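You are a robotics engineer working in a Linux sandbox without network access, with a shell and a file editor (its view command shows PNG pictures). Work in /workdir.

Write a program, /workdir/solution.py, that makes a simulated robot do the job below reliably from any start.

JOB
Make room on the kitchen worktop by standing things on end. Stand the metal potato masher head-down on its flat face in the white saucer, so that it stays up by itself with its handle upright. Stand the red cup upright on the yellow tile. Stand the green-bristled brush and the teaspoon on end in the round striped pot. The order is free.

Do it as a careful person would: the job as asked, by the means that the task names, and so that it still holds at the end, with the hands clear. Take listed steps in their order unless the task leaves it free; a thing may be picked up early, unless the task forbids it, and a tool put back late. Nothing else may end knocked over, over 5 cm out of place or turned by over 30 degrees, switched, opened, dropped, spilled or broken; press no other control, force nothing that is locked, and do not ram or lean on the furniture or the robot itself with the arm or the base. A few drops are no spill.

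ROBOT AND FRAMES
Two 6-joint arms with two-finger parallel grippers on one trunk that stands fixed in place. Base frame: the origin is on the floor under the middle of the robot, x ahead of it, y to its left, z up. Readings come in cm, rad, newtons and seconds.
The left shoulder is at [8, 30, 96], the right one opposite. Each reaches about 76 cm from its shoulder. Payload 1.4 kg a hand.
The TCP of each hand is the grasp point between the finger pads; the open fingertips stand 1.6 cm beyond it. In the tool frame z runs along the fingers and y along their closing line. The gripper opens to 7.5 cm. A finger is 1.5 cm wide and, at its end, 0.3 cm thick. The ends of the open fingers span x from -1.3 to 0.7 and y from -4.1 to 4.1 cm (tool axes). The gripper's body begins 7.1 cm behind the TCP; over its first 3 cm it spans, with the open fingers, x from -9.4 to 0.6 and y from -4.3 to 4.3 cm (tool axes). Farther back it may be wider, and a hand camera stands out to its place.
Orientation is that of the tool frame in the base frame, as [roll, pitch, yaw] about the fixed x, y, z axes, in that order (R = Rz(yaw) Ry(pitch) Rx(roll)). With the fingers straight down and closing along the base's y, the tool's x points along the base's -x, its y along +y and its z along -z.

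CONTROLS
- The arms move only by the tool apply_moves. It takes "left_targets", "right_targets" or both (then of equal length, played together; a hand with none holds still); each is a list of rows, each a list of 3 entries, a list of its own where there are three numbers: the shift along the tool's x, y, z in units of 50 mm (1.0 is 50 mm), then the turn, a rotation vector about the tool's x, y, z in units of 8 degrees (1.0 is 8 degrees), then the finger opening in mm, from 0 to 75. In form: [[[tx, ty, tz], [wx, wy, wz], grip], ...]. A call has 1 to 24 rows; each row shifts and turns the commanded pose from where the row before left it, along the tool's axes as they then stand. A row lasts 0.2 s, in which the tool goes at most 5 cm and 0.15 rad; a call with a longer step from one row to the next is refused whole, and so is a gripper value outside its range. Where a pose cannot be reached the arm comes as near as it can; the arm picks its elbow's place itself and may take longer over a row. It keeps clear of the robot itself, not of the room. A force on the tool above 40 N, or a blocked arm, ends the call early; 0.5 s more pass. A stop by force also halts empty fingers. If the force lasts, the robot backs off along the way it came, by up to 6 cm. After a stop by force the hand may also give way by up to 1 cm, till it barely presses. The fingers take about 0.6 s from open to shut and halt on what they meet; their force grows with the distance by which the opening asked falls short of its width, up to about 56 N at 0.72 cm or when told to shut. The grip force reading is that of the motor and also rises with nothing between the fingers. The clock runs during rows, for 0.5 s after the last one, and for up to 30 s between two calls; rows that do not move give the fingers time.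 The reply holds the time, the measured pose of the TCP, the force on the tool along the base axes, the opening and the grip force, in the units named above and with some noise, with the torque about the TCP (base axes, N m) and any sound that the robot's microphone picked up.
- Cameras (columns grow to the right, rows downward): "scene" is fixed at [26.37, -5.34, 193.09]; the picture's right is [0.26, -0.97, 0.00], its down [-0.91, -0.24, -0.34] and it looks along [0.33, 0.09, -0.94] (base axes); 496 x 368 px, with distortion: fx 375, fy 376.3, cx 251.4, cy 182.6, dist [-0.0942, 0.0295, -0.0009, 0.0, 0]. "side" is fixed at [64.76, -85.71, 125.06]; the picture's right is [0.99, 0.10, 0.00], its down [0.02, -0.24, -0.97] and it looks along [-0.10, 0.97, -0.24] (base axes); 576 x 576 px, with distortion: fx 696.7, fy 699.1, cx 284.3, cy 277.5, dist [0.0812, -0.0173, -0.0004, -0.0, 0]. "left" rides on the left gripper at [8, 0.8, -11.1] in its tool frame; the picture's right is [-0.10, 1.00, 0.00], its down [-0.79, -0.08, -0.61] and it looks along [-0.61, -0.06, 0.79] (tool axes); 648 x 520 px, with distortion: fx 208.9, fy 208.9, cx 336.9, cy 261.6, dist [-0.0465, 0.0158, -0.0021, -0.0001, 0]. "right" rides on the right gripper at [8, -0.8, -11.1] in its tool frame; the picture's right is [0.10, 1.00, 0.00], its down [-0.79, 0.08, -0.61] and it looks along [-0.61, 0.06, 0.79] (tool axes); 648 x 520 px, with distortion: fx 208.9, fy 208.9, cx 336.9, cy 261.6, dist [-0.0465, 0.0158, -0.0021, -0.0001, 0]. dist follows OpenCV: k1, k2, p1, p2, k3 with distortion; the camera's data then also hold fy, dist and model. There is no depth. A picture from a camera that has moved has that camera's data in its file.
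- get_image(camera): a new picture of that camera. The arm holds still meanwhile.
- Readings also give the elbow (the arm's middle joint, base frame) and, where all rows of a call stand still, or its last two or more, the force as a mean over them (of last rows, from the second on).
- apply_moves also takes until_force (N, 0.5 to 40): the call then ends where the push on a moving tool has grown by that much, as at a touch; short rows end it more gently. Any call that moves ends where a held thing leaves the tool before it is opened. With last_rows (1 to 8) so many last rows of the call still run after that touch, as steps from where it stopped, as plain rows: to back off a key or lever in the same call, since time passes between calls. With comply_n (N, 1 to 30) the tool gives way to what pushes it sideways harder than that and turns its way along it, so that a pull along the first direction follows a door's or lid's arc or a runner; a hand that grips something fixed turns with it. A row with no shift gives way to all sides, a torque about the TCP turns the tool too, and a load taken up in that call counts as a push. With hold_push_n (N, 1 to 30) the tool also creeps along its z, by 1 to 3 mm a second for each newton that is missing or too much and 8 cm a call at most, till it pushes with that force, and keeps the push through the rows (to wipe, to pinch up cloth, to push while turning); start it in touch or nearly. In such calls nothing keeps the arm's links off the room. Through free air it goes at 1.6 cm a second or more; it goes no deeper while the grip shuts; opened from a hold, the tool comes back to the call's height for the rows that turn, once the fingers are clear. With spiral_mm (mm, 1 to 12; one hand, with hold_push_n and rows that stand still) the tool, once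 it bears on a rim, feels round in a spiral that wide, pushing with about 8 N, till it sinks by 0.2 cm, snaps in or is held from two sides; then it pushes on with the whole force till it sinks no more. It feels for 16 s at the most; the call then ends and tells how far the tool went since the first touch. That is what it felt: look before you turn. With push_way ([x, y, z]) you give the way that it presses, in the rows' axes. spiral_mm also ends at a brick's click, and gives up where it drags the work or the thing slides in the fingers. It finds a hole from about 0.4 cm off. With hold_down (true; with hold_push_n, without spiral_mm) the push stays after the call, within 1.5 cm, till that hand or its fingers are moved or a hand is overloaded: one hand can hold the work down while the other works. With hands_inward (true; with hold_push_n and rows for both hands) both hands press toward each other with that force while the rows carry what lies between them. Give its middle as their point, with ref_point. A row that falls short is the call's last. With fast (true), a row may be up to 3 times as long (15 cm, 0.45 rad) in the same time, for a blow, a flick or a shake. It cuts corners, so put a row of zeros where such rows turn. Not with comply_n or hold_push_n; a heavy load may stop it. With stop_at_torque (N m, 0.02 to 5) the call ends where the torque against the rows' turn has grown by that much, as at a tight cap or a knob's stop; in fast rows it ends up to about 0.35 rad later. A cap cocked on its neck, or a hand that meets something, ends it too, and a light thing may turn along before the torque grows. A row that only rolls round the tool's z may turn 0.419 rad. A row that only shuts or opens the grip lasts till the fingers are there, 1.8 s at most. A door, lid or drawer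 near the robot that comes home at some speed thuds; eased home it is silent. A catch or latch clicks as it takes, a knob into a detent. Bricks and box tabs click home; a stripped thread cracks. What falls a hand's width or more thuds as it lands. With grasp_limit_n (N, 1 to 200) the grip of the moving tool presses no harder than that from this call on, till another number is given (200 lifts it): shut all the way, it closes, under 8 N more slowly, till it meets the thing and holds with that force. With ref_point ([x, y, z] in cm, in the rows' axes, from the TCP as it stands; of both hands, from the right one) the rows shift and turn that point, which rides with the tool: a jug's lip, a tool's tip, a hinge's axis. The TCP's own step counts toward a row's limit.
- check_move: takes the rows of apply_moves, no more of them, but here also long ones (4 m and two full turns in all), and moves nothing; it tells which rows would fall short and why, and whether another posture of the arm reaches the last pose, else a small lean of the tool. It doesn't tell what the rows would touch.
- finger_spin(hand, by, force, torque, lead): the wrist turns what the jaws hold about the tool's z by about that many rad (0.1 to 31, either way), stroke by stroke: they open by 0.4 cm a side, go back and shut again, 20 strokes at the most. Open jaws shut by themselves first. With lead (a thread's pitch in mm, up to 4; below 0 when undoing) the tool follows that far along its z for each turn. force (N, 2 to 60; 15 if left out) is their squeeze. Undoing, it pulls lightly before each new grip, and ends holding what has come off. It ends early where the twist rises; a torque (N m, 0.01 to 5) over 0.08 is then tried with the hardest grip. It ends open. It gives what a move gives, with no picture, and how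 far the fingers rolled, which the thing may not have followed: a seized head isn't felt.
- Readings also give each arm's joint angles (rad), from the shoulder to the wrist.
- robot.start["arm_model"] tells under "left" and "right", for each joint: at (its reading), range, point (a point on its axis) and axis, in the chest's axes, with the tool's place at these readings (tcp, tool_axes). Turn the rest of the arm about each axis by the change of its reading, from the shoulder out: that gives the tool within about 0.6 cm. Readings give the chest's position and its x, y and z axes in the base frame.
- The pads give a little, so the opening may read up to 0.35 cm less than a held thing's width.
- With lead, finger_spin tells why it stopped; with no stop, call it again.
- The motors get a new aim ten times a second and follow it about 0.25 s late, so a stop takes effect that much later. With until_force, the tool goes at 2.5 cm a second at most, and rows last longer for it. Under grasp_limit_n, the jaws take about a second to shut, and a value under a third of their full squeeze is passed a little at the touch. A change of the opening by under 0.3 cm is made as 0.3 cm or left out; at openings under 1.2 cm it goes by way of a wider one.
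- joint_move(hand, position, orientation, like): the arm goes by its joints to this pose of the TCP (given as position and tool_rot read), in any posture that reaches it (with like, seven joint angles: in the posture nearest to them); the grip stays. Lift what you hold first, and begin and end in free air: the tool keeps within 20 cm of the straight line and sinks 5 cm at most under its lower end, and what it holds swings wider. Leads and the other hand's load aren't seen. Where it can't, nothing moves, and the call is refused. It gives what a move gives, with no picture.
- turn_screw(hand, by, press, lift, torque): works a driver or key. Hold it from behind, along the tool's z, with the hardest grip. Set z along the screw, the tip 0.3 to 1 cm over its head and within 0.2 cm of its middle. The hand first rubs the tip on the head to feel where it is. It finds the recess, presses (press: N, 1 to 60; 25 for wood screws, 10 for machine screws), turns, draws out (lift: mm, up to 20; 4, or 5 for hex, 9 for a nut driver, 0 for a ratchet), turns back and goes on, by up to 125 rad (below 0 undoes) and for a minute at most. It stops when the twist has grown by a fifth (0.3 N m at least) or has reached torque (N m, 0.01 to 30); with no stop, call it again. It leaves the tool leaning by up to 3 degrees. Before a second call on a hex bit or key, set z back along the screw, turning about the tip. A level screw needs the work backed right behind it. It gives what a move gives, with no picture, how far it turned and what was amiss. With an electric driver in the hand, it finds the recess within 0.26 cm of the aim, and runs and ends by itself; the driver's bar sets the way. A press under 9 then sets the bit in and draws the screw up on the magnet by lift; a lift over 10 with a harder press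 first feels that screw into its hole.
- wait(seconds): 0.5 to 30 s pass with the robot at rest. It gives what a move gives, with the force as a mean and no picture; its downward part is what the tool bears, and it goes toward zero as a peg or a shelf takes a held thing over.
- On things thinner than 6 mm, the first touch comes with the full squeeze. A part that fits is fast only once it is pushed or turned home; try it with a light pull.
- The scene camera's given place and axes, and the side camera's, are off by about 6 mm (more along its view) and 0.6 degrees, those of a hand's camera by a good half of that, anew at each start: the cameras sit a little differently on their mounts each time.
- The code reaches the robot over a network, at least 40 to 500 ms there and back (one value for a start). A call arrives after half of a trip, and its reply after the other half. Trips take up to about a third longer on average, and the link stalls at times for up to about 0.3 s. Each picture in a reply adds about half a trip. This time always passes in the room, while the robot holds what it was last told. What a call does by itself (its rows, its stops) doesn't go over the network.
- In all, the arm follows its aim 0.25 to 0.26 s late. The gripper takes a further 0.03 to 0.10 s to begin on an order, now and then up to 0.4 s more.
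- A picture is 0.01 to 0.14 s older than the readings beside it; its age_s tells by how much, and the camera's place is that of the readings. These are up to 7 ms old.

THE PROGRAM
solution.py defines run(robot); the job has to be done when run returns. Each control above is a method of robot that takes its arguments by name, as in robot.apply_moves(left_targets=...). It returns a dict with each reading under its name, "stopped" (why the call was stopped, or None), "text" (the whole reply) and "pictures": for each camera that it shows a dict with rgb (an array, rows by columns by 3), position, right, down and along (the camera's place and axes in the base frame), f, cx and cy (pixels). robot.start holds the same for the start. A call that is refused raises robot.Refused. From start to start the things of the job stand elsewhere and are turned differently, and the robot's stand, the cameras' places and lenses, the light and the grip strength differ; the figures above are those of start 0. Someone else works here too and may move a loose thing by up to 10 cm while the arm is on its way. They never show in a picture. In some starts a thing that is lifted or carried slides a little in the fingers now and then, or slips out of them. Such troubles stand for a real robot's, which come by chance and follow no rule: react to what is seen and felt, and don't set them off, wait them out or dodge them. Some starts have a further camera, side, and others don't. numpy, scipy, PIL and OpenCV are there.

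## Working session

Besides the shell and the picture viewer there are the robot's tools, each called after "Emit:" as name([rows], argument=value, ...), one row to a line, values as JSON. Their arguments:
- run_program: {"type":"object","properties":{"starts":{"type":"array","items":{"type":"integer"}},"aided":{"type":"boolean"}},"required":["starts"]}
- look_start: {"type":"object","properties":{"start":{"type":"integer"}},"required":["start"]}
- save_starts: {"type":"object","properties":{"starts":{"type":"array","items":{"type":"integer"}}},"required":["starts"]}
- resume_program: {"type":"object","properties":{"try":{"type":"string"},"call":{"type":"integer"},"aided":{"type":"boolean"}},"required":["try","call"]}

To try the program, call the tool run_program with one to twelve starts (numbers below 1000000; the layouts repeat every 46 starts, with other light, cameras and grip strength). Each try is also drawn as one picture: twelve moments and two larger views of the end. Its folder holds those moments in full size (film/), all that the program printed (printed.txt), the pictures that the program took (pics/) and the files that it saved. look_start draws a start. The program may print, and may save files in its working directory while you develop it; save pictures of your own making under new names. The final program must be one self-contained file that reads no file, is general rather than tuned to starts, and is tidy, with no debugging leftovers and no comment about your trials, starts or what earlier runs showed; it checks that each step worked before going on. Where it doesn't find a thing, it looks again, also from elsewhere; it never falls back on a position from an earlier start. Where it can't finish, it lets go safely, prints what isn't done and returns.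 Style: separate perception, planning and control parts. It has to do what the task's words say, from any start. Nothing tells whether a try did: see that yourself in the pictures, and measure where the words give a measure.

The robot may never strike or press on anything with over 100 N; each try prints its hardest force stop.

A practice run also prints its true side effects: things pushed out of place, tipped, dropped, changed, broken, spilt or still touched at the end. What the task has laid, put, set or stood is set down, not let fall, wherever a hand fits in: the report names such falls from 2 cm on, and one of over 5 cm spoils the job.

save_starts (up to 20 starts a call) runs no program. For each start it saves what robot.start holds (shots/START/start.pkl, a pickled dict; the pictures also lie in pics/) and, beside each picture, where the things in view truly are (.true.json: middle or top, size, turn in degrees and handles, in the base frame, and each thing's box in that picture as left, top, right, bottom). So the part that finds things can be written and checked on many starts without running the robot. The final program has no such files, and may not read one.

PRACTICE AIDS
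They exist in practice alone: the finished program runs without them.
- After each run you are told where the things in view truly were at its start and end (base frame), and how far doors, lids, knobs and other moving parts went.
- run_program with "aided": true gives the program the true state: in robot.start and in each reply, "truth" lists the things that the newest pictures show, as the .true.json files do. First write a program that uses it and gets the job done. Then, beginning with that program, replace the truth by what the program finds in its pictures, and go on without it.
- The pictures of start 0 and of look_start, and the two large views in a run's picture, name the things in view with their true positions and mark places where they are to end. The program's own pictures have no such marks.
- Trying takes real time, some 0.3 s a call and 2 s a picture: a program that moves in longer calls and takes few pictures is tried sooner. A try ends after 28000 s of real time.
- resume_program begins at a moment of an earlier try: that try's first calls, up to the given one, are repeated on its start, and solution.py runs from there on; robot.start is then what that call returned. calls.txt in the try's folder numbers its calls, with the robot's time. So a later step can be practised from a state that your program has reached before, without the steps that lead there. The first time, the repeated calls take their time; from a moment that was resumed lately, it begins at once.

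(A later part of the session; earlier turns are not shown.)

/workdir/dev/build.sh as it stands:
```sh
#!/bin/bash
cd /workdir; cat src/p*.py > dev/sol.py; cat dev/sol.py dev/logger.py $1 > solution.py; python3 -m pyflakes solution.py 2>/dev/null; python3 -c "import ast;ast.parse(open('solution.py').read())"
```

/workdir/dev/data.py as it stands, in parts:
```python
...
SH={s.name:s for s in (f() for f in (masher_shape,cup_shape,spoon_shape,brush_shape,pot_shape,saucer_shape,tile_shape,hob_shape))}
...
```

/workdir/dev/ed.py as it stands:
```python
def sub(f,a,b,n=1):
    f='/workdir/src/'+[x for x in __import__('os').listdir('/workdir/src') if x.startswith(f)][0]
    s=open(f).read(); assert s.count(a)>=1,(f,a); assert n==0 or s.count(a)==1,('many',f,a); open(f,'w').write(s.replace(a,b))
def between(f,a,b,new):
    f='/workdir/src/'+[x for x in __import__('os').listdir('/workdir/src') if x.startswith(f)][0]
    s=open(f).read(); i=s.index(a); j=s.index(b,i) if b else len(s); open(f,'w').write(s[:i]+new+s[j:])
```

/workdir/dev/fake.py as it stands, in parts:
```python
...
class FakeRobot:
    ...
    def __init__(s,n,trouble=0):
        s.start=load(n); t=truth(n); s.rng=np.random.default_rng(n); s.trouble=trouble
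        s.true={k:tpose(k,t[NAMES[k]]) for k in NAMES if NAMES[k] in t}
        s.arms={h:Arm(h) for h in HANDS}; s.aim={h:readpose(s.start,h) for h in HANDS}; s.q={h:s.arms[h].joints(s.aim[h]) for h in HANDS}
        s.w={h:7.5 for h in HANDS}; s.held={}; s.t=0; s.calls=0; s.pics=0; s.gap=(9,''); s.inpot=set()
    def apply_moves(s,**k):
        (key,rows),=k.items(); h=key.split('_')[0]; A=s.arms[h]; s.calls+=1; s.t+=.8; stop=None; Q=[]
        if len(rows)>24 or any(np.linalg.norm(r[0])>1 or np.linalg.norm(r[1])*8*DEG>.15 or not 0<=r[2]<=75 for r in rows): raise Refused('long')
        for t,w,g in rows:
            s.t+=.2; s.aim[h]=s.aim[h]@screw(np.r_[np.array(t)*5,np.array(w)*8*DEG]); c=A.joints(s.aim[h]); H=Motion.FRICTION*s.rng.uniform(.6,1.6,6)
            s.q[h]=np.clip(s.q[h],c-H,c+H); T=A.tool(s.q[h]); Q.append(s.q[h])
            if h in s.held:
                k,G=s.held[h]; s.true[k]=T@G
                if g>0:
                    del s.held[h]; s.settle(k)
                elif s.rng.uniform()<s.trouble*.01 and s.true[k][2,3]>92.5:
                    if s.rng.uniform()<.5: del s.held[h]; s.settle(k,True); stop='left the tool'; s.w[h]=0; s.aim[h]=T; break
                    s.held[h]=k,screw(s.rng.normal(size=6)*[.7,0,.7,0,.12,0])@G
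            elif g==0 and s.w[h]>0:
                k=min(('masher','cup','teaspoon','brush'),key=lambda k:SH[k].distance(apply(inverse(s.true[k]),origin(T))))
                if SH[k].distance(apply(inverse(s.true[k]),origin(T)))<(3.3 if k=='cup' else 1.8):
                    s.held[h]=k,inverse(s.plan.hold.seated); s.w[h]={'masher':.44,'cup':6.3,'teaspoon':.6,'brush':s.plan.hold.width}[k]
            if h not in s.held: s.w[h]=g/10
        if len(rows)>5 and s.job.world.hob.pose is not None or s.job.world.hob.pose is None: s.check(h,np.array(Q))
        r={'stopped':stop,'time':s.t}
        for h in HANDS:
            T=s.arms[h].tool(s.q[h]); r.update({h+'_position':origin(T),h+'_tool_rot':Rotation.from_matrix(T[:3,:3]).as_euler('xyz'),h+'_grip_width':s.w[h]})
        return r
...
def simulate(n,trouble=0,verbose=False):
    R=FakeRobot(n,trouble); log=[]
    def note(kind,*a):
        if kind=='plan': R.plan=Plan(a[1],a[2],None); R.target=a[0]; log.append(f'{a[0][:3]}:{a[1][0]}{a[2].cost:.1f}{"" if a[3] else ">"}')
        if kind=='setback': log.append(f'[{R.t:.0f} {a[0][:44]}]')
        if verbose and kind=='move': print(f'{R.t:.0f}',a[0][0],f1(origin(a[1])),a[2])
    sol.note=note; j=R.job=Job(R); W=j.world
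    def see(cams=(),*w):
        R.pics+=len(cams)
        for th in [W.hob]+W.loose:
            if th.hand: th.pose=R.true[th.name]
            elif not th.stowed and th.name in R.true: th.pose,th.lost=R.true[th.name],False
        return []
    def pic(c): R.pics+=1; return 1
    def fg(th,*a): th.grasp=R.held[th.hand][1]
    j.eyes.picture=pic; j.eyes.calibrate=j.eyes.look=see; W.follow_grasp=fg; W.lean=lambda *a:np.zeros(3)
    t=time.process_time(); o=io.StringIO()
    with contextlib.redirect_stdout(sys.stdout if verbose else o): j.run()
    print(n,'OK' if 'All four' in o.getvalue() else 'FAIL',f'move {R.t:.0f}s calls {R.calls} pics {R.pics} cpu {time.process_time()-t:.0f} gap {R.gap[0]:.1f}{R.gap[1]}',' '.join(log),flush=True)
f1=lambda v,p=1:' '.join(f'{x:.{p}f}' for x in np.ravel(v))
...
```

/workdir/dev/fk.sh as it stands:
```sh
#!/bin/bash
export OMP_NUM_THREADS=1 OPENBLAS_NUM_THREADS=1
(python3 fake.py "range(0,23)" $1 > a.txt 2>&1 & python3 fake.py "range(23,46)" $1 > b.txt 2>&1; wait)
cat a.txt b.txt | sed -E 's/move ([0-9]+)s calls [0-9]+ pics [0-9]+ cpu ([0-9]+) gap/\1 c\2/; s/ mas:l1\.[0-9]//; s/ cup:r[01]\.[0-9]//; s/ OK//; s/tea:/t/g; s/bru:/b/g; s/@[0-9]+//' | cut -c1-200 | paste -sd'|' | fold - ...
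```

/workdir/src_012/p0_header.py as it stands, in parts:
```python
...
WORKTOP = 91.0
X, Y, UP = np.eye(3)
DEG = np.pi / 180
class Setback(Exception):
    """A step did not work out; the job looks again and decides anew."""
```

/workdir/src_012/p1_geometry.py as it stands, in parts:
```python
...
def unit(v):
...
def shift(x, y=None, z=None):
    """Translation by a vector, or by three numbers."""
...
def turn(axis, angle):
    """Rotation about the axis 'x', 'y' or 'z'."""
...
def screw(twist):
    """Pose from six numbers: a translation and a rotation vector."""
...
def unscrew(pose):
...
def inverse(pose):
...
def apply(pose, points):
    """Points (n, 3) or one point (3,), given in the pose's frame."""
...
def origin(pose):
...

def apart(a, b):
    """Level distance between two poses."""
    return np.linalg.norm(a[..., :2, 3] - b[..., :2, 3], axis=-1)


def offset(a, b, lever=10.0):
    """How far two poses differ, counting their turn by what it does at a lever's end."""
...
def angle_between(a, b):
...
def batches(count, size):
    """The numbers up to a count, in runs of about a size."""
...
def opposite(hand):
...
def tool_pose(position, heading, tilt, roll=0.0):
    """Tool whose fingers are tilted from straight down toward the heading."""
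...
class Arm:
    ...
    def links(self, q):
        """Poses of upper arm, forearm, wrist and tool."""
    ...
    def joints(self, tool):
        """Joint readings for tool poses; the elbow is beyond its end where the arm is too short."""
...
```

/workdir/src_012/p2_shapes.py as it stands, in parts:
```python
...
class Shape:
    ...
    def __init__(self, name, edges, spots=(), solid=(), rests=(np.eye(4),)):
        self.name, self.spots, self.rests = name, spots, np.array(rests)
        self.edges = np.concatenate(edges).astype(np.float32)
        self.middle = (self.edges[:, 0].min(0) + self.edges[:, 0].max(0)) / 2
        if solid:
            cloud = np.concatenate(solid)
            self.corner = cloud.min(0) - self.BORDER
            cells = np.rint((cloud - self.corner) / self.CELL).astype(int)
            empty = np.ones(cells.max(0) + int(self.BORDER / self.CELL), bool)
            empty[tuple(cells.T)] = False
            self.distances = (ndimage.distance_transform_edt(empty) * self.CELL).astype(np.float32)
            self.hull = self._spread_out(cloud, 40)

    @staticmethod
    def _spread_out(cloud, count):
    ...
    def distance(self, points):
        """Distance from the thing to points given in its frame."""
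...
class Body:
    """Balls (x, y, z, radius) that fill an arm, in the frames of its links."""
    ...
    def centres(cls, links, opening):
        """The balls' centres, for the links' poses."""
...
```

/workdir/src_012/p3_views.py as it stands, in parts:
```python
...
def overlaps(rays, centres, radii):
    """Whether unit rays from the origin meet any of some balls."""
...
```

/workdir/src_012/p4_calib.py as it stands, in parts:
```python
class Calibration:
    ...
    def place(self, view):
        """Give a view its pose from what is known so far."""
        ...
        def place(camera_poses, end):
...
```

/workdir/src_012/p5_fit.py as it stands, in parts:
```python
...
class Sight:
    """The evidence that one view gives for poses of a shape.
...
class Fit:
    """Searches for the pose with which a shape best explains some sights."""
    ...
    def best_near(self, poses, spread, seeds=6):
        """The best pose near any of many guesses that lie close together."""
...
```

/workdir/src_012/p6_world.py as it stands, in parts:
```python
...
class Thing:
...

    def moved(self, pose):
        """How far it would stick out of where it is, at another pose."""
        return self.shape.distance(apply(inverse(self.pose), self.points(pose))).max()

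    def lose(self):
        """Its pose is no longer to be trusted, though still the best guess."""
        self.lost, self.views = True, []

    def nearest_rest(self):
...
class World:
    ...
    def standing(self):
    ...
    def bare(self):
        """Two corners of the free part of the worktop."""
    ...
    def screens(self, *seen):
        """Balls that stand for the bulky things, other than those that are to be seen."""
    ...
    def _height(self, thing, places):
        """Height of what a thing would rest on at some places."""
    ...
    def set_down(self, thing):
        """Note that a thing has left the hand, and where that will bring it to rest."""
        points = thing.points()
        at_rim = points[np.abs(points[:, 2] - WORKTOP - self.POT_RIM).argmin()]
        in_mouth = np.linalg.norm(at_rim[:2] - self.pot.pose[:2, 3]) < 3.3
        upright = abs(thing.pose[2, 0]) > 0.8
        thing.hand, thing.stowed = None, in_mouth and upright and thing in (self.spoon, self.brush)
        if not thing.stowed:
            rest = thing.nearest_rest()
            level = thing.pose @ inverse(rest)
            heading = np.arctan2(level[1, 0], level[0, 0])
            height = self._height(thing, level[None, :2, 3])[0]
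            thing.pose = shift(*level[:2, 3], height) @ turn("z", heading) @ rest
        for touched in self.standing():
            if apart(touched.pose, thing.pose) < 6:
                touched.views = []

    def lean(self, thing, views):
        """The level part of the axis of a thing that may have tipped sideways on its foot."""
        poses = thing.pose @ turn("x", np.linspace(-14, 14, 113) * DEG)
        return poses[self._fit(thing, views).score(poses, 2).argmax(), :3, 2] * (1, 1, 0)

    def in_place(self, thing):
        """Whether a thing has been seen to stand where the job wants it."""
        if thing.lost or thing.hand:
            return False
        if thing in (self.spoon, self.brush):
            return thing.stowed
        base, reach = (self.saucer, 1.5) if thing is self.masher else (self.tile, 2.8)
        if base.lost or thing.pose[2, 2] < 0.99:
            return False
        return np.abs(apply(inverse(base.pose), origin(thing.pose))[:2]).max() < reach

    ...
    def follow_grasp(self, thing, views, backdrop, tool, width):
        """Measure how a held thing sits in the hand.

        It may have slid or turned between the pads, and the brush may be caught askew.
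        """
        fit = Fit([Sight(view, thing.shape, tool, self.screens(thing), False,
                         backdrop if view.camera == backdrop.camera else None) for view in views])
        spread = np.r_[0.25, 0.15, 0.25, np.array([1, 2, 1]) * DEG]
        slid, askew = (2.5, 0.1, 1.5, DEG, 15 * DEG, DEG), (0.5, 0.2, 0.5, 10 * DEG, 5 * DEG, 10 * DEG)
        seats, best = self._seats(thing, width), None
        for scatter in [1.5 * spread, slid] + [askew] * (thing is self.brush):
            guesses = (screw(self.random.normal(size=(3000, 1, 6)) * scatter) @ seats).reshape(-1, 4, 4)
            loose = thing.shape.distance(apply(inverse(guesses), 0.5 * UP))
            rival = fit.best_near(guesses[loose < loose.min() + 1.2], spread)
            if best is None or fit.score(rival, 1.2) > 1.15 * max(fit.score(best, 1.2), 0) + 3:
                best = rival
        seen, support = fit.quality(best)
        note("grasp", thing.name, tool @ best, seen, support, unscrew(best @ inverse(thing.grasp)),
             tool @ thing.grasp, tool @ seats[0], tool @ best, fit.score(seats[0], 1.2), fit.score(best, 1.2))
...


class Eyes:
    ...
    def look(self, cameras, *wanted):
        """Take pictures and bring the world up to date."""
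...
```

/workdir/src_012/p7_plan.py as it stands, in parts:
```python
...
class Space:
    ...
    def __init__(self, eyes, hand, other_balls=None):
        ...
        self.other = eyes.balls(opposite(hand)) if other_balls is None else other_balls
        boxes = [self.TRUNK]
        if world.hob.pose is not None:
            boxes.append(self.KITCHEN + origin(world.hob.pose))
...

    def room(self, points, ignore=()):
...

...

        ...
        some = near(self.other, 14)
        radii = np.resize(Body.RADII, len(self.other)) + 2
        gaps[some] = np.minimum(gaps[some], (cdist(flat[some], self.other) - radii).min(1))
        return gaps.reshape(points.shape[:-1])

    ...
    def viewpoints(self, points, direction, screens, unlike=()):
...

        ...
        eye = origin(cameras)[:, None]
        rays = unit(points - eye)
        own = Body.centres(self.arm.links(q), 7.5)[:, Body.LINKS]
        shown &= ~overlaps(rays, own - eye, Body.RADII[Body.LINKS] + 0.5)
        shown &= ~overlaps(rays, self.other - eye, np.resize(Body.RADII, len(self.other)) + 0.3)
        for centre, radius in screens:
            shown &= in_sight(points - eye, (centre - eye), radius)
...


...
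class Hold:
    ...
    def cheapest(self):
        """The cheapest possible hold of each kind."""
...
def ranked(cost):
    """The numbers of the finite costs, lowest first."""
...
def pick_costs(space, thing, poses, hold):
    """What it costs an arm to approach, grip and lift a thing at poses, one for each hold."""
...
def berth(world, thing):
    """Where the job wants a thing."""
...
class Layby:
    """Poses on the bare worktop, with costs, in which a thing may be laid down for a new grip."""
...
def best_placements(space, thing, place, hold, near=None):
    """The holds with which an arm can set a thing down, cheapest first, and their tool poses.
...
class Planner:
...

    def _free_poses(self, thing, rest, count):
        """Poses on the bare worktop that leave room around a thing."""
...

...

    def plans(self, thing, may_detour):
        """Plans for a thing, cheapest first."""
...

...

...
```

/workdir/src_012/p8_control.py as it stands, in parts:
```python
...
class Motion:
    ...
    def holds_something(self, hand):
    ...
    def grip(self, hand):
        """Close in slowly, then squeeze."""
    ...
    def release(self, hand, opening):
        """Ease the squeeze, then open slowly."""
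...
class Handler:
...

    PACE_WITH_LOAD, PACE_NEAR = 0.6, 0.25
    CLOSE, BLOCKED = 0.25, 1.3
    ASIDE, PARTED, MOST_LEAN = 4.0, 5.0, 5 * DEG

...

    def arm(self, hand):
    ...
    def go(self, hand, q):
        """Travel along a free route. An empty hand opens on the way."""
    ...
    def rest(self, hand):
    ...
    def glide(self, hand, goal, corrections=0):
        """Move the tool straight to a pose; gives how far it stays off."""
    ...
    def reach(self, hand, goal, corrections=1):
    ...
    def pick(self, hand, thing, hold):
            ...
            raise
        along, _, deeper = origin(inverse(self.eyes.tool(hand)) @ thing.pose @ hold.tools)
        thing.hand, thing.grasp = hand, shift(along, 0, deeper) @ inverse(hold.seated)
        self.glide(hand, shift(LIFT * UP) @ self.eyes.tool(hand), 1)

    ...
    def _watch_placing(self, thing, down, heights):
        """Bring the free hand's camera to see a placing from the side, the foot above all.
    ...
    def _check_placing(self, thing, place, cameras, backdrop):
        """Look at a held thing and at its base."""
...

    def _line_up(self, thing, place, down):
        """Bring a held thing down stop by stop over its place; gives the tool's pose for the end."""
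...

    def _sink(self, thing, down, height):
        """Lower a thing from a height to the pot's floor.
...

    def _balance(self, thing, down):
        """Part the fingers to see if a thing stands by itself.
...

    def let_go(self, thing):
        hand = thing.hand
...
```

View /workdir/view/a.png

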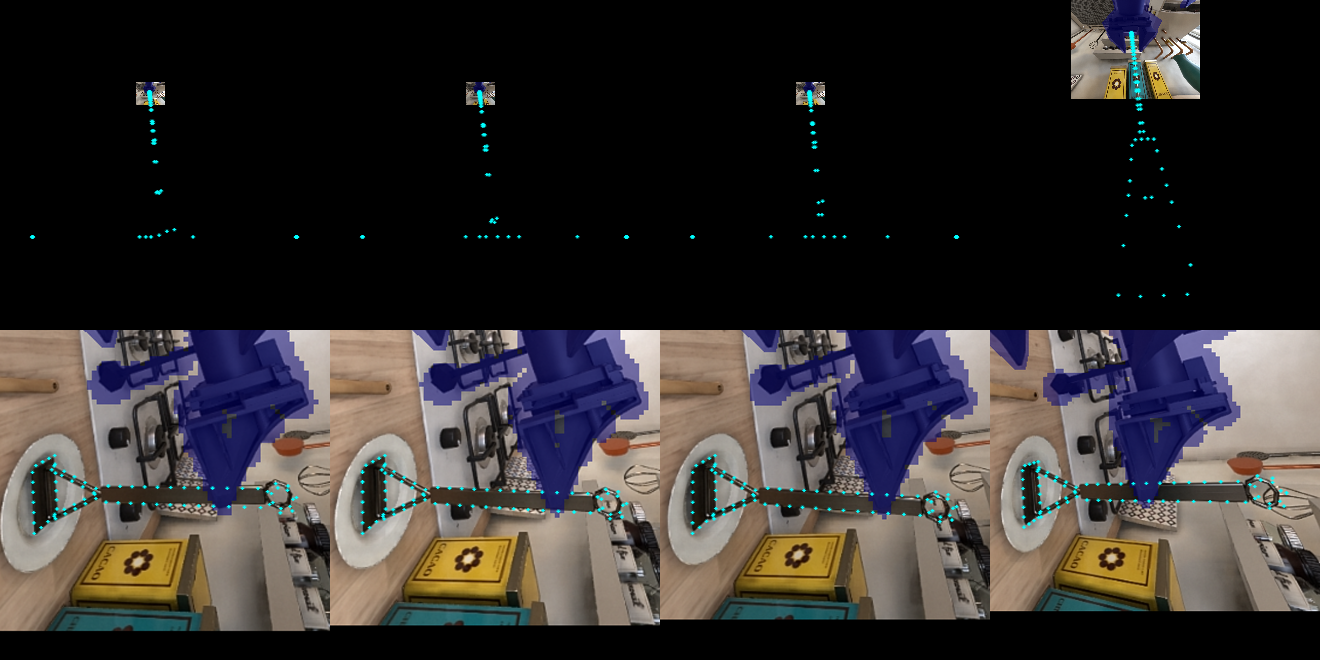

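```bash
cd /workdir/dev; export OMP_NUM_THREADS=1 OPENBLAS_NUM_THREADS=1; cat > e.py <<'E'
from ed import *
sub('p1','''def apart(a, b):''','''def levelled(pose):
    """A pose at the same place and with the same heading, but upright."""
    return shift(origin(pose)) @ turn("z", np.arctan2(pose[1, 0], pose[0, 0]))


def between_pads(motion):
    """That part of a motion in the tool frame which keeps a thing flat between the fingers."""
    return screw(unscrew(motion) * (1, 0, 1, 0, 1, 0))


def apart(a, b):''')
sub('p2','''            self.hull = self._spread_out(cloud, 40)
''','''            self.hull = self._spread_out(cloud, 40)
            self.long_axis = np.eye(3)[np.ptp(cloud, axis=0).argmax()]
''')
sub('p6','''    def lose(self):''','''    def lined_up(self, pose, wanted):
        """A pose moved so that its long axis and its foot are as wanted; the roll is left alone."""
        axes = [frame[:3, :3] @ self.shape.long_axis for frame in (pose, wanted)]
        pose = screw(np.r_[0, 0, 0, unit(np.cross(*axes)) * angle_between(*axes)]) @ pose
        points, goals = self.points(pose), self.points(wanted)
        lowest = goals[:, 2].min()
        aside = (goals - points)[goals[:, 2] < lowest + 0.5, :2].mean(0)
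        return shift(*aside, lowest - points[:, 2].min()) @ pose

    def lose(self):''')
sub('p6','''            level = thing.pose @ inverse(rest)
            heading = np.arctan2(level[1, 0], level[0, 0])
            height = self._height(thing, level[None, :2, 3])[0]
            thing.pose = shift(*level[:2, 3], height) @ turn("z", heading) @ rest
''','''            level = levelled(thing.pose @ inverse(rest))
            level[2, 3] = self._height(thing, level[None, :2, 3])[0]
            thing.pose = level @ rest
''')
between('p6','    def lean(self','    def in_place','''    def _fit_aloft(self, thing, views, frame, backdrop):
        """A fit for a thing that is clear of the worktop, with poses given in a frame."""
        return Fit([Sight(view, thing.shape, frame, self.screens(thing), False,
                          backdrop if view.camera == backdrop.camera else None) for view in views])

    def stance(self, thing, views, backdrop):
        """The pose of a thing that was let go of in the saucer, where it may lean."""
        foot = levelled(thing.pose)
        foot[2, 3] = WORKTOP + self.SAUCER_FLOOR
        spread = np.r_[0.5, 0.5, 0.15, np.array([5, 4, 3]) * DEG]
        guesses = screw(self.random.normal(size=(4000, 6)) * spread)
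        return foot @ self._fit_aloft(thing, views, foot, backdrop).best_near(guesses, spread / 3)

''')
sub('p6','''        fit = Fit([Sight(view, thing.shape, tool, self.screens(thing), False,
                         backdrop if view.camera == backdrop.camera else None) for view in views])
''','''        fit = self._fit_aloft(thing, views, tool, backdrop)
''')
# control
sub('p8','ASIDE, PARTED, MOST_LEAN = 4.0, 5.0, 5 * DEG','''ASIDE, PARTED = 4.0, 5.0
    MOST_LEAN, SHIFT_PER_LEAN = 3.5 * DEG, 7.0''')
sub('p8','''        along, _, deeper = origin(inverse(self.eyes.tool(hand)) @ thing.pose @ hold.tools)
        thing.hand, thing.grasp = hand, shift(along, 0, deeper) @ inverse(hold.seated)
''','''        error = between_pads(inverse(self.eyes.tool(hand)) @ thing.pose @ hold.tools)
        thing.hand, thing.grasp = hand, error @ inverse(hold.seated)
''')
between('p8','    def _line_up','    def _sink','''    def _line_up(self, thing, place, down, backdrop):
        """Bring a held thing down stop by stop over its place; gives the tool's pose for the end."""
        hand, aim = thing.hand, down
        stance = shift(-place.centre) @ down @ thing.grasp
        cameras = [opposite(hand), hand] if backdrop else [hand]
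        for n, height in enumerate(place.stops):
            if n:
                self.reach(hand, shift(height * UP) @ aim)
            self._check_placing(thing, place, cameras + ["scene"] * (n == 0), backdrop)
            aim = thing.lined_up(aim @ thing.grasp, shift(place.centre) @ stance) @ inverse(thing.grasp)
            if offset(aim, down) > self.MOST_REAIM:
                raise Setback(f"the {thing.name} or its place has shifted")
            self.reach(hand, shift(height * UP) @ aim, 1 + (n == 0))
        return aim

    def put(self, thing, place, down):
        """Carry a thing to a place and set it down there, with the tool at about the pose down."""
        hand = thing.hand
        hover = shift(place.stops[0] * UP) @ down
        if offset(self.eyes.tool(hand), hover) > 5:
            self.rest(opposite(hand))
        self.go(hand, self.arm(hand).joints(hover))
        try:
            backdrop = None if thing is self.world.cup else self._watch_placing(thing, down, place.stops)
            aim = shift(-place.press * UP) @ self._line_up(thing, place, down, backdrop)
            if place.base is self.world.pot:
                self._sink(thing, aim, place.stops[-1])
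            else:
                self.glide(hand, aim)
        except Setback:
            if self.motion.holds_something(hand):
                tool = self.eyes.tool(hand)
                self.glide(hand, shift(max(hover[2, 3] - tool[2, 3], 0) * UP) @ tool)
            raise
        if place.base is self.world.saucer:
            self._balance(thing, place, backdrop)
        self.let_go(thing)

''')
sub('p8','CLOSE, BLOCKED = 0.25, 1.3','CLOSE, BLOCKED, MOST_REAIM = 0.25, 1.3, 2.2')
between('p8','    def _balance','    def let_go','''    def _balance(self, thing, place, backdrop):
        """Part the fingers to see if a thing stands by itself.

        One that leans has its foot on the saucer's slope, and is moved the way that it leans.
        """
        hand = thing.hand
        for _ in range(3):
            self.motion.release(hand, self.PARTED)
            pose = self.world.stance(thing, self.eyes.look([hand, opposite(hand)]), backdrop)
            lean = pose[:3, 2] * (1, 1, 0)
            note("lean", lean, pose)
            if np.linalg.norm(lean) < self.MOST_LEAN:
                return
            tool, seat = self.eyes.tool(hand), pose @ inverse(thing.grasp)
            self.glide(hand, tool @ between_pads(inverse(tool) @ seat), 1)
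            self.motion.grip(hand)
            if not self.motion.holds_something(hand):
                raise Setback(f"the {thing.name} has tipped over")
            thing.grasp = between_pads(inverse(self.eyes.tool(hand)) @ seat) @ thing.grasp
            down = shift(self.SHIFT_PER_LEAN * lean) @ levelled(pose) @ inverse(thing.grasp)
            self.glide(hand, shift(place.stops[-1] * UP) @ down, 2)
            self.glide(hand, shift(-place.press * UP) @ down)

''')
# planner
between('p7','    def _free_poses','    def plans','''    def _free_poses(self, thing, rest, count, room=2.5):
        """Poses on the bare worktop with room around a thing; those near its edge cost more."""
        low, high = self.world.bare()
        places = self.random.uniform(low, high, (count, 2))
        poses = shift(*places.T, WORKTOP) @ turn("z", self.random.uniform(-np.pi, np.pi, count)) @ rest
        points = apply(poses, thing.shape.hull)
        free = ((points[..., :2] > low + room) & (points[..., :2] < high - room)).all((1, 2))
        for other in self.world.standing():
            if other is not thing:
                free &= other.shape.distance(apply(inverse(other.pose), points)).min(1) > room
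        to_edge = points[free, :, 0].min(1) - low[0]
        return poses[free], np.clip(1 - (to_edge - room) / 4, 0, 1)

    def _layby(self, thing, hold, spaces):
        """The poses from which a thing can best be taken to its berth."""
        poses, risks = self._free_poses(thing, thing.nearest_rest(), 4000)
        costs = np.full(len(poses), np.inf)
        for space in spaces:
            good = best_placements(space, thing, berth(self.world, thing), hold.cheapest())[0][:25]
            for n, cost in enumerate(good.cost):
                picks = pick_costs(space, thing, poses, good[np.full(len(poses), n)])
                costs = np.minimum(costs, picks + cost + risks)
        best = ranked(costs)[:250]
        return Layby(poses[best], costs[best] + self.DETOUR)

    def anywhere(self, thing):
        """A layby for a held thing that can't go where it should.

        Failing its rests, a flat thing may be laid on its edge. As a last resort a thing is let
        go of as it hangs in the fingers, where it has room to topple.
        """
        ways = [(rest, 4 * n, 2.5) for n, rest in enumerate(thing.shape.rests)]
        if thing in (self.world.spoon, self.world.brush):
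            ways += [(thing.grounded(turn("x", roll * DEG)), 6, 4) for roll in (-90, -45, 45, 90)]
        ways += [(thing.grounded(tool @ thing.grasp), 20, 7)
                 for tool in tool_pose(np.zeros(3), 0, np.arange(0, 91, 15) * DEG)]
        found = [self._free_poses(thing, rest, 2000, room) for rest, _, room in ways]
        return Layby(np.concatenate([poses for poses, _ in found]),
                     np.concatenate([cost + 2 * risks for (_, cost, _), (_, risks) in zip(ways, found)]))

''')
sub('p6','''    def moved(self, pose):''','''    def grounded(self, pose):
        """A pose raised or lowered so that the foot is at zero height."""
        return shift(-self.foot(pose)[2] * UP) @ pose

    def moved(self, pose):''')
E
python3 e.py; sed -i 's/W.lean=lambda \*a:np.zeros(3)/W.stance=lambda th,*a:levelled(th.pose)/' fake.py; bash build.sh; grep -n "pyflakes" build.sh >/dev/null; python3 fake.py "(7,)"
```

```text
7 OK move 275s calls 112 pics 60 cpu 4 gap -0.0l@203 mas:l1.5 cup:r0.4 tea:l9.0 bru:l4.6
MB 537
```

```bash
cd /workdir/dev; export OMP_NUM_THREADS=1 OPENBLAS_NUM_THREADS=1; cat > mem.py <<'E'
import tracemalloc, functools
from fake import *
tracemalloc.start(); peak={}
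def wrap(o,n):
    f=getattr(o,n)
    def g(*a,**k):
        b=tracemalloc.get_traced_memory()[0]; tracemalloc.reset_peak(); r=f(*a,**k); peak[n]=max(peak.get(n,0),(tracemalloc.get_traced_memory()[1]-b)>>20); return r
    setattr(o,n,g)
for n in('holds','pick_costs','best_placements'): wrap(sol,n)
for n in('viewpoints','route'): wrap(sol.Space,n)
wrap(sol.Arm,'outlooks')
simulate(7); simulate(0); print(peak)
E
python3 mem.py
```

```text
7 OK move 275s calls 112 pics 60 cpu 7 gap -0.0l@203 mas:l1.5 cup:r0.4 tea:l9.0 bru:l4.6
0 OK move 315s calls 132 pics 70 cpu 10 gap -0.9r@6 mas:l1.6 cup:r1.0 tea:r9.7> tea:r4.3 bru:l6.5
{'outlooks': 17, 'viewpoints': 412, 'route': 4, 'holds': 51, 'pick_costs': 44, 'best_placements': 48}
```

```bash
cd /workdir; cat src/p3*.py; sed -n 1,200p src/p4*.py
```

```text
# ======================================================================
# Perception: pictures and the cameras' calibration
# ======================================================================

def sample(image, uv):
    """Values of a float image at an array of pixels; nan off the picture."""
    flat = uv.reshape(-1, 2)
    padded = np.concatenate([flat, np.zeros((1024 - len(flat) % 1024, 2), np.float32)])
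    values = cv2.remap(image, padded.reshape(-1, 1024, 2), None, cv2.INTER_LINEAR,
                       borderValue=(np.nan,) * 4)
    values = values.reshape((-1,) + image.shape[2:])
    return values[:len(flat)].reshape(uv.shape[:-1] + image.shape[2:])


def overlaps(rays, centres, radii):
    """Whether unit rays from the origin meet any of some balls."""
    least = np.sqrt(np.maximum(np.sum(centres ** 2, -1) - radii ** 2, 0))
    return (rays @ np.swapaxes(centres, -1, -2) > least[..., None, :]).any(-1)


def in_sight(points, centre, radius):
    """Whether a ball leaves points in sight from the origin."""
    length = np.einsum("...i,...i", points, points)
    ahead = np.einsum("...i,...i", points, centre)
    share = np.clip(ahead / length, 0, 1)
    return np.sum(centre ** 2, -1) - share * (2 * ahead - share * length) > radius ** 2


class View:
    """A picture with its lens, the camera's given pose and its calibrated pose."""

    # Lowest and highest lightness, redness and yellowness, as logarithms against the wood.
    COLOURS = {"wood": ((-0.5, -0.08, -0.1), (0.4, 0.13, 0.22)),
               "white": ((-0.6, -0.3, -0.5), (9, -0.05, -0.07)),
               "pale": ((-1.2, -0.3, -0.5), (9, 0.05, 0.05)),
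               "steel": ((-9, -0.25, -0.4), (-0.2, 0.13, 0.25)),
               "dark": ((-9, -0.3, -0.6), (-0.5, 0.2, 0.3)),
               "red": ((-9, 0.25, -9), (9, 9, 9)),
               "yellow": ((-0.9, -0.25, 0.2), (9, 0.12, 9)),
               "green": ((-9, -9, -0.3), (9, -0.23, 9))}
    SOFTNESS = np.array([0.3, 0.06, 0.08], np.float32)

    def __init__(self, camera, picture):
        self.camera = camera
        self.rgb = np.ascontiguousarray(picture["rgb"][..., :3], np.uint8)
        self.focal = (picture["f"], picture.get("fy", picture["f"]))
        self.centre = (picture["cx"], picture["cy"])
        self.dist = [float(d) for d in picture.get("dist", np.zeros(5))]
        u, _, vt = np.linalg.svd(np.array([picture[k] for k in ("right", "down", "along")]).T)
        self.given = shift(picture["position"])
        self.given[:3, :3] = u @ vt
        self.pose = self.given
        self.joints = None
        self.slack = np.zeros(6)
        self.hidden = np.zeros(self.rgb.shape[:2], bool)
        self.features = []
        self.wood = np.zeros(3, np.float32)
        self.cache = None

    def pixels(self, local):
        """Pixels of points in the camera's frame; those behind it fall off the picture."""
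        depth = np.maximum(local[..., 2], 1e-3)
        x, y = local[..., 0] / depth, local[..., 1] / depth
        r = np.minimum(x * x + y * y, 6)
        k1, k2, p1, p2 = self.dist[:4]
        gain = 1 + r * (k1 + k2 * r) + 2 * (p1 * y + p2 * x)
        uv = np.stack([(x * gain + p2 * r) * self.focal[0] + self.centre[0],
                       (y * gain + p1 * r) * self.focal[1] + self.centre[1]], -1)
        return np.clip(uv, -3000, 3000).astype(np.float32)

    def project(self, points):
        return self.pixels((points - origin(self.pose)) @ self.pose[:3, :3])

    def shadow(self, blocks):
        """The pixels that convex blocks cover, given their corners in the camera's frame."""
        mask = np.zeros(self.hidden.shape, np.uint8)
        for corners in blocks:
            outline = cv2.convexHull(np.rint(self.pixels(corners)).astype(np.int32))
            cv2.fillConvexPoly(mask, outline, 1)
        return cv2.dilate(mask, np.ones((5, 5), np.uint8)) > 0

    def hide_balls(self, centres, radii):
        height, width = self.hidden.shape
        rows, columns = grid(np.arange(1.5, height, 4), np.arange(1.5, width, 4))
        plane = cv2.undistortPoints((np.c_[columns, rows][:, None] - self.centre) / self.focal,
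                                    np.eye(3), np.array(self.dist))[:, 0]
        covered = overlaps(unit(np.c_[plane, np.ones(len(plane))]),
                           apply(inverse(self.pose), centres), radii)
        coarse = covered.reshape(len(np.unique(rows)), -1).astype(np.uint8)
        self.hidden |= cv2.resize(coarse, (width, height), interpolation=cv2.INTER_NEAREST) > 0

    def tones(self):
        """Lightness, redness and yellowness; nan where the robot is in the way."""
        if self.cache is None:
            smooth = cv2.GaussianBlur(self.rgb.astype(np.float32), (0, 0), 0.7)
            mix = np.array([(1 / 3, 1 / 3, 1 / 3), (1, -1, 0), (0.5, 0.5, -1)], np.float32)
            self.cache = cv2.transform(cv2.log(smooth + 20), mix)
            self.cache[self.hidden] = np.nan
        return self.cache

    def balance(self, otherwise):
        """Take the tone of the worktop's wood from this picture, if it shows enough of it."""
        x, y = grid(np.arange(38, 80.0), np.arange(-30, 30.0))
        tones = sample(self.tones(), self.project(np.c_[x, y, np.full(len(x), WORKTOP)]))
        tones = tones[np.isfinite(tones[:, 0])]
        woody = tones[(np.abs(tones[:, 1:] - otherwise[1:]) < (0.13, 0.22)).all(1)]
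        self.wood = np.median(woody, 0) if len(woody) > 150 else otherwise

    def colour(self, name, uv):
        """How well pixels have a colour, from 0 to 1."""
        tones = sample(self.tones(), uv)
        low, high = np.float32(self.COLOURS[name]) + self.wood
        inside = np.minimum(tones - low, high - tones) / self.SOFTNESS
        return np.clip(np.minimum.reduce([inside[..., n] for n in range(3)]) + 0.5, 0, 1)

    def like(self, other):
        return self.camera == other.camera and offset(self.pose, other.pose, 20) < 7


def merged(fresh, older):
    """Fresh views with the newest of those older ones that are unlike them."""
    return fresh + [old for old in older if not any(old.like(view) for view in fresh)][:12]


class Calibration:
    """Finds where the cameras and hands truly are, by bundle adjustment.

    The readings come from the motors and are degrees off. Texture on the worktop and
    the wall is matched between pictures, and the offsets and sag of the joints, the
    cameras' mounts and a little slack for each picture are fitted to the matches.
    """

    # Planes on which pictures are straightened for matching: corner, steps, size.
    PLANES = (((100, 65, WORKTOP), (0, -0.2, 0), (-0.2, 0, 0), (600, 350)),
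              ((92, 75, 150), (0, -0.25, 0), (0, 0, -0.25), (560, 260)))
    # Expected sizes of the errors: of an arm and its camera's mount, the scene camera, a picture.
    ARM_SPREAD = np.r_[np.array([0.7, 0.5, 0.5, 3, 2, 3, 0.2, 0.2, 0.2]) * DEG, np.full(3, 0.2),
                       np.full(3, 0.3), np.full(3, 0.2 * DEG)]
    SCENE_SPREAD = np.r_[0.5, 0.5, 0.8, np.full(3, 0.5 * DEG)]
    SLACK_SPREAD = np.r_[np.full(3, 0.06), np.full(3, 0.15 * DEG)]
    SPAN = {"left": slice(0, 18), "right": slice(18, 36), "scene": slice(36, 42)}
    MATCH_NOISE, FINGER_NOISE = 0.005, 0.03
    FIRST, PARTNERS, MATCHES_PER_PAIR = 13, (8, 4), 70

    def __init__(self, mounts):
        self.mounts = mounts
        self.errors = np.zeros(42)
        self.arms = {hand: Arm(hand) for hand in HANDS}
        self.fingertips = {}
        self.views = []
        self.matches = np.zeros((0, 9))

    def mount(self, hand):
        return self.mounts[hand] @ screw(self.errors[self.SPAN[hand]][12:])

    def _camera_poses(self, views, errors, slack):
        """Poses of views that one camera took."""
        camera = views[0].camera
        if camera not in HANDS:
            return np.array([view.given for view in views]) @ screw(errors)
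        tools = Arm(camera, errors[:12]).tool([view.joints for view in views])
        return tools @ screw(slack) @ self.mounts[camera] @ screw(errors[12:])

    def place(self, view):
        """Give a view its pose from what is known so far."""
        if view.camera in HANDS and view.joints is None:
            view.joints = Arm(view.camera).joints(view.given @ inverse(self.mounts[view.camera]))
        errors = self.errors[self.SPAN[view.camera]]
        view.pose = self._camera_poses([view], errors, view.slack)[0]

    def _features(self, view, plane):
        """Rays, descriptors and places of the features on a straightened picture."""
        corner, across, down = (np.array(v, float) for v in plane[:3])
        cols, rows = np.meshgrid(*map(np.arange, plane[3]))
        uv = view.project(corner + cols[..., None] * across + rows[..., None] * down)
        grey = cv2.cvtColor(view.rgb, cv2.COLOR_RGB2GRAY)
        flat = cv2.remap(grey, uv, None, cv2.INTER_CUBIC, borderMode=cv2.BORDER_REPLICATE)
        free = cv2.remap((~view.hidden).astype(np.uint8), uv, None, cv2.INTER_NEAREST)
        sift = cv2.SIFT_create(contrastThreshold=0.012)
        found = sift.detect(flat, cv2.erode(free, np.ones((9, 9), np.uint8)))
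        keys = list({key.pt: key for key in found}.values())
        if len(keys) < 5:
            return None
        for key in keys:
            key.angle = 0
        keys, words = sift.compute(flat, keys)
        spots = np.array([key.pt for key in keys]) - 0.25
        places = corner + spots[:, :1] * across + spots[:, 1:] * down
        rays = unit(apply(inverse(view.pose), places))
        return rays, np.sqrt(words / words.sum(1, keepdims=True)), places.astype(np.float32)

    def _match(self, i, j):
        """Rows of: both views' numbers, both rays, and a flag for lying on the worktop."""
        rows = [np.zeros((0, 9))]
        for a, b in zip(self.views[i].features, self.views[j].features):
            if a is None or b is None:
                continue
            cost = 2 - 2 * a[1] @ b[1].T
            gap = np.sum(a[2] ** 2, 1)[:, None] + np.sum(b[2] ** 2, 1) - 2 * a[2] @ b[2].T
            cost[gap > 14 ** 2] = 9
            best, lowest = cost.argmin(1), np.partition(cost, 1, 1)
            mutual = cost.argmin(0)[best] == np.arange(len(best))
            good = np.flatnonzero(mutual & (lowest[:, 0] < np.minimum(0.2, 0.55 * lowest[:, 1])))
            good = good[np.linspace(0, len(good) - 1, min(len(good), self.MATCHES_PER_PAIR),
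                                    dtype=int)]
            rows.append(np.c_[np.tile([i, j], (len(good), 1)), a[0][good], b[0][best[good]],
                              self._bare(self.views[i], a[2][good])])
        return np.concatenate(rows)

    @staticmethod
    def _bare(view, places):
        """Whether places on a matching plane are plain wood of the worktop."""
        near = (places[:, 2] == WORKTOP) & (places[:, 0] > 38) & (places[:, 0] < 78)
        around = view.project(places[:, None] + ring(0.7, 0, 6)[0])
        return near & (view.colour("wood", around).mean(1) > 0.8)

    def add(self, view):
        """Match a view with the first ones, unless one like it is already there."""
        if any(view.like(old) for old in self.views):
            return
        view.features = [self._features(view, plane) for plane in self.PLANES]
        new = len(self.views)
        self.views.append(view)
        olds = sorted({*range(min(new, self.FIRST)), *range(max(new - 2, 0), new)})
        pairs = [self._match(new, old) for old in olds
                 if np.linalg.norm(origin(view.pose) - origin(self.views[old].pose)) > 2.5]
        pairs.sort(key=len, reverse=True)
        count = self.PARTNERS[new > self.FIRST]
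        with_scene = [pair for pair in pairs[count:] if len(pair) and pair[0, 1] == 0]
        self.matches = np.concatenate([self.matches] + pairs[:count] + with_scene)

    def _misfit(self, p1, a, p2, b):
        """Angles by which matches miss: across their epipolar line, and along it
        if they lie on the worktop."""
        base = p2 - p1 + 1e-6
        n1, n2 = np.cross(base, a), np.cross(base, b)
        across = np.sum(n1 * b, 1) / np.sqrt(np.sum(n1 ** 2 + n2 ** 2, 1))
        level = unit(base[:, :2])
        spots, blur = [], 0
        for p, ray in ((p1, a), (p2, b)):
            fall = np.minimum(ray[:, 2], -0.05)
            length = (WORKTOP - p[:, 2]) / fall
            spots.append(p[:, :2] + ray[:, :2] * length[:, None])
            blur = blur + length ** 2 * (1 + (np.sum(ray[:, :2] * level, 1) / fall) ** 2)
        return np.stack([across, np.sum((spots[0] - spots[1]) * level, 1) / np.sqrt(blur)])

    def _match_equations(self, tolerance):
        """Weighted misfits and their derivatives by a small twist of each camera."""
        poses = np.array([view.pose for view in self.views])
        ends = self.matches[:, :2].astype(int).T
        rays = (self.matches[:, 2:5], self.matches[:, 5:8])

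        def place(camera_poses, end):
            pose = camera_poses[ends[end]]
            return origin(pose), np.einsum("nij,nj->ni", pose[:, :3, :3], rays[end])

        first, second = place(poses, 0), place(poses, 1)
        misfit = self._misfit(*first, *second)
        nudged = [poses @ screw(step) for step in np.eye(6) * 1e-6]
        slopes = np.stack([self._misfit(*place(p, 0), *second) for p in nudged]
                          + [self._misfit(*first, *place(p, 1)) for p in nudged], -1)
        weight = 1 / (1 + np.cumsum(misfit ** 2, 0) / tolerance ** 2) / self.MATCH_NOISE
        weight[1] *= self.matches[:, 8]
        slopes = (slopes - misfit[..., None]) * weight[..., None] / 1e-6
        columns = np.tile((ends.T[:, :, None] * 6 + np.arange(6)).ravel(), 2)
        matrix = sparse.csr_matrix((slopes.ravel(), columns, np.arange(0, slopes.size + 1, 12)),
                                   shape=(misfit.size, 6 * len(poses)))
        return (matrix.T @ matrix).toarray(), matrix.T @ (misfit * weight).ravel()

    def _pose_slopes(self):
        """Derivatives of the views' poses by the errors and by their slack."""
        count = len(self.views)
        slopes = np.zeros((count, 6, 42 + 6 * count))
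        for camera, span in self.SPAN.items():
            numbers = [n for n, view in enumerate(self.views) if view.camera == camera]
            if not numbers:
                continue
            views, errors = [self.views[n] for n in numbers], self.errors[span]
            slack = np.array([view.slack for view in views])
            nudged = [self._camera_poses(views, errors + step, slack)
                      for step in np.eye(len(errors)) * 1e-6]
            nudged += [self._camera_poses(views, errors, slack + step) for step in np.eye(6) * 1e-6]
            twists = unscrew(inverse(np.array([view.pose for view in views])) @ np.array(nudged))
            for n, twist in zip(numbers, twists.transpose(1, 2, 0) / 1e-6):
                slopes[n, :, span] = twist[:, :-6]
                slopes[n, :, 42 + 6 * n:48 + 6 * n] = twist[:, -6:]
        return slopes.reshape(6 * count, -1)

    def adjust(self, tolerances):
        """One Gauss-Newton step for each tolerance, beyond which a match counts as wrong."""
        spread = np.r_[self.ARM_SPREAD, self.ARM_SPREAD, self.SCENE_SPREAD,
                       np.tile(self.SLACK_SPREAD, len(self.views))]
        for tolerance in tolerances if len(self.matches) else ():
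            x = np.concatenate([self.errors] + [view.slack for view in self.views])
            chain = self._pose_slopes()
            normal, gradient = self._match_equations(tolerance)
            normal = chain.T @ normal @ chain + np.diag(spread ** -2)
            gradient = chain.T @ gradient + x / spread ** 2
            for hand, (point, seen) in self.fingertips.items():
                part = slice(self.SPAN[hand].start + 12, self.SPAN[hand].stop)
                nudged = self.mounts[hand] @ screw(x[part] + np.eye(6) * 1e-6)
                now = apply(inverse(self.mount(hand)), point)
                slopes = (apply(inverse(nudged), point) - now).T / 1e-6 / self.FINGER_NOISE
                normal[part, part] += slopes.T @ slopes
                gradient[part] += slopes.T @ (now - seen) / self.FINGER_NOISE
            x -= np.linalg.solve(normal, gradient)
            self.errors = x[:42]
            self.arms = {hand: Arm(hand, x[self.SPAN[hand]][:12]) for hand in HANDS}
            for view, slack in zip(self.views, x[42:].reshape(-1, 6)):
                view.slack = slack
                errors = self.errors[self.SPAN[view.camera]]
                view.pose = self._camera_poses([view], errors, slack)[0]
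```

```bash
cd /workdir/dev; export OMP_NUM_THREADS=1 OPENBLAS_NUM_THREADS=1; cat > e.py <<'E'
from ed import *
between('p7','        rays = unit(points - eye)\n','        for centre, radius in screens:','''        for some in batches(len(q), 500):
            rays = unit(points - eye[some])
            own = Body.centres(self.arm.links(q[some]), 7.5)[:, Body.LINKS]
            shown[some] &= ~overlaps(rays, own - eye[some], Body.RADII[Body.LINKS] + 0.5)
            shown[some] &= ~overlaps(rays, self.other - eye[some], self.other_radii + 0.3)
''')
sub('p7','''        boxes = [self.TRUNK]
''','''        self.other_radii = np.resize(Body.RADII, len(self.other))
        boxes = [self.TRUNK]
''')
sub('p7','''        radii = np.resize(Body.RADII, len(self.other)) + 2
        gaps[some] = np.minimum(gaps[some], (cdist(flat[some], self.other) - radii).min(1))
''','''        gaps[some] = np.minimum(gaps[some], (cdist(flat[some], self.other) - self.other_radii - 2).min(1))
''')
s=open('fake.py').read()
s=s.replace("""                k,G=s.held[h]; s.true[k]=T@G
""","""                k,G=s.held[h]; s.true[k]=T@G; pts=apply(T@G,SH[k].hull); c=s.carry.setdefault(k,[0,99,0]); c[0]=max(c[0],pts[:,2].min()-91); c[1]=min(c[1],pts[:,0].mean()-s.true['hob'][0,3]+14.7); c[2]+=.2
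""").replace("s.inpot=set()","s.inpot=set(); s.carry={}").replace("' '.join(log),flush","' '.join(log),*([f'{k[0]}^{c[0]:.0f}e{c[1]:.0f}t{c[2]:.0f}' for k,c in R.carry.items()] if os.environ.get('CARRY') else []),flush")
open('fake.py','w').write(s)
E
python3 e.py; bash build.sh; CARRY=1 bash fk.sh
```

```text
0 315 c6 -0.9r tr9.7> tr4.3 bl6.5 m^7e26t9 c^7e8t9 t^30e-0t33 b^23e9t18|1 300 c6 -0.2l cup:l9.3 tl7.4 bl4.7 m^7e26t11 c^17e13t12 t^19e10t16 b^16e1t21|2 350 c6 0.9l tl6.6> tr3.1 bl7.1> bl2.7 m^6e26t10 c^8e20t5 t^17e10t28 b^23e9t29|3 270 c4 -0.0l tl5.7 bl3.4 m^7e26t11 c^5e20t6 t^18e5t19 b^23e9t16|4 331 c5 0.3l tl2.8 bl6.8> bl1.6 m^7e26t11 c^5e17t5 t^20e6t18 b^18e9t28|5 290 c3 0.1l tl4.3 bl2.9 m^7e26t12 c^5e10t8 t^17e7t16 b^16e1t19|6 322 c5 0.8l tl2.3 bl8.7> bl3.0 m^7e26t9 c^4e22t5 t^18e8t19 b^24e8t26|7 275 c4 -0.0l tl9.0 bl4.6 m^7e26t11 c^5e14t5 t^25e5t17 b^19e2t24|8 276 c3 0.8l tl3.3 bl2.2 m^7e26t11 c^6e17t7 t^17e4t17 b^21e4t18|9 288 c3 0.3l tl4.0 bl4.1 m^7e26t13 c^5e15t7 t^20e6t16 b^16e1t21|10 285 c3 0.0l tl4.8 bl1.9 m^7e26t11 c^13e23t7 t^19e6t18 b^19e5t20|11 295 c5 0.6l tl9.3> tr4.1 bl3.8 m^7e26t10 c^5e19t4 t^20e2t29 b^24e9t15|12 266 c3 -0.7l tl3.4 bl4.7 m^7e26t10 c^5e16t6 t^21e3t16 b^24e9t17|13 279 c3 0.8l tl2.8 bl3.8 m^7e26t11 c^6e7t7 t^20e8t19 b^18e8t17|14 276 c4 0.4l tl4.3 bl5.3 m^7e26t10 c^5e28t6 t^21e7t17 b^21e5t19|15 275 c3 0.3l tl3.6 bl2.4 m^7e26t11 c^13e27t6 t^30e-0t19 b^18e7t16|16 281 c3 0.1l tl3.2 bl4.9 m^8e27t13 c^4e20t7 t^18e10t17 b^19e6t17|17 274 c3 0.3l tl4.4 br2.4 m^7e26t11 c^5e23t5 t^23e3t17 b^18e6t20|18 294 c3 -0.0l tl4.4 bl3.9 m^7e26t12 c^7e26t6 t^19e3t18 b^19e1t22|19 277 c3 0.3l tl4.9 bl4.3 m^7e26t10 c^5e13t8 t^22e8t16 b^22e1t20|20 294 c4 -0.1l tl3.3 bl4.1 m^8e26t12 c^5e26t6 t^18e4t15 b^15e2t22|21 327 c5 -0.1l tl8.4> tr3.6 bl3.6 m^8e26t12 c^5e22t7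 t^30e0t36 b^30e5t16|22 322 c5 0.3l tl4.9 bl9.3> bl2.2 m^6e26t10 c^7e10t9 t^16e5t15 b^20e10t22|MB 546|23 272 c4 0.1l tl4.4 bl8.2 m^7e26t10 c^4e9t5 t^23e5t16 b^22e1t21|24 281 c3 0.4l tl2.6 bl3.1 m^7e26t13 c^5e17t5 t^19e4t17 b^19e5t22|25 278 c4 -0.3l tl2.6 bl5.7 m^7e26t12 c^5e13t9 t^18e3t16 b^22e5t20|26 285 c3 0.3l tl3.2 bl4.7 m^7e26t12 c^5e13t6 t^27e-2t21 b^15e1t22|27 264 c3 -0.1l tl2.8 bl1.7 m^8e26t9 c^6e25t7 t^20e8t15 b^18e7t16|28 320 c5 0.0r tr8.2> tr2.3 bl3.7 m^6e26t10 c^6e10t5 t^20e3t31 b^18e7t19|29 334 c5 0.7l tr7.9> tr2.5 bl1.6 m^6e26t10 c^5e12t5 t^21e-1t36 b^20e5t19|30 271 c4 0.1l tl5.4 bl4.1 m^7e26t11 c^5e22t6 t^24e9t17 b^20e5t18|31 291 c4 0.1l tl2.3 bl6.6 m^7e26t10 c^5e22t8 t^18e3t19 b^18e8t19|32 268 c4 -0.3l tl2.6 bl3.1 m^8e26t10 c^6e22t5 t^20e11t16 b^18e8t18|33 333 c5 0.7l tl3.4 bl5.5> bl1.4 m^7e26t10 c^4e9t6 t^18e9t19 b^17e8t29|34 286 c4 -0.3l tl3.5 bl2.4 m^8e26t10 c^7e10t7 t^18e3t16 b^22e5t23|35 279 c4 0.2l tl3.8 bl5.6 m^7e27t13 c^12e8t8 t^23e3t14 b^15e3t20|36 276 c3 -0.2r tl2.5 bl2.2 m^7e26t13 c^7e11t6 t^17e5t19 b^18e8t17|37 271 c3 0.3l tl3.5 bl1.7 m^7e26t11 c^4e20t6 t^18e3t18 b^18e7t16|38 273 c4 0.3l tl4.7 bl6.7 m^7e26t13 c^8e12t6 t^23e4t18 b^18e8t19|39 282 c3 0.6l tl3.7 bl4.5 m^6e26t11 c^6e7t5 t^23e-2t24 b^18e9t16|40 297 c4 -0.5l tl3.5 bl3.4 m^8e27t13 c^6e20t8 t^21e2t16 b^19e3t23|41 318 c5 0.8l tl3.3 bl5.5> bl1.5 m^7e27t12 c^8e16t6 t^18e4t18 b^19e7t28|42 261 c4 0.1l tl6.0 bl3.5 m^7e26t10 c^5e25t8 t^19e3t19 b^24e9t14|43 275 c5 0.2l tl5.3 bl5.2 m^7e26t9 c^5e6t6 t^18e6t18 b^19e9t19|44 317 c7 0.8r cup:r7.3 tl3.5 bl7.7> bl2.9 m^7e27t12 c^6e16t9 t^18e7t20 b^23e7t22|45 287 c4 0.4l tl2.8 bl4.1 m^7e26t10 c^7e14t6 t^18e9t18 b^19e7t18|MB 562
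```

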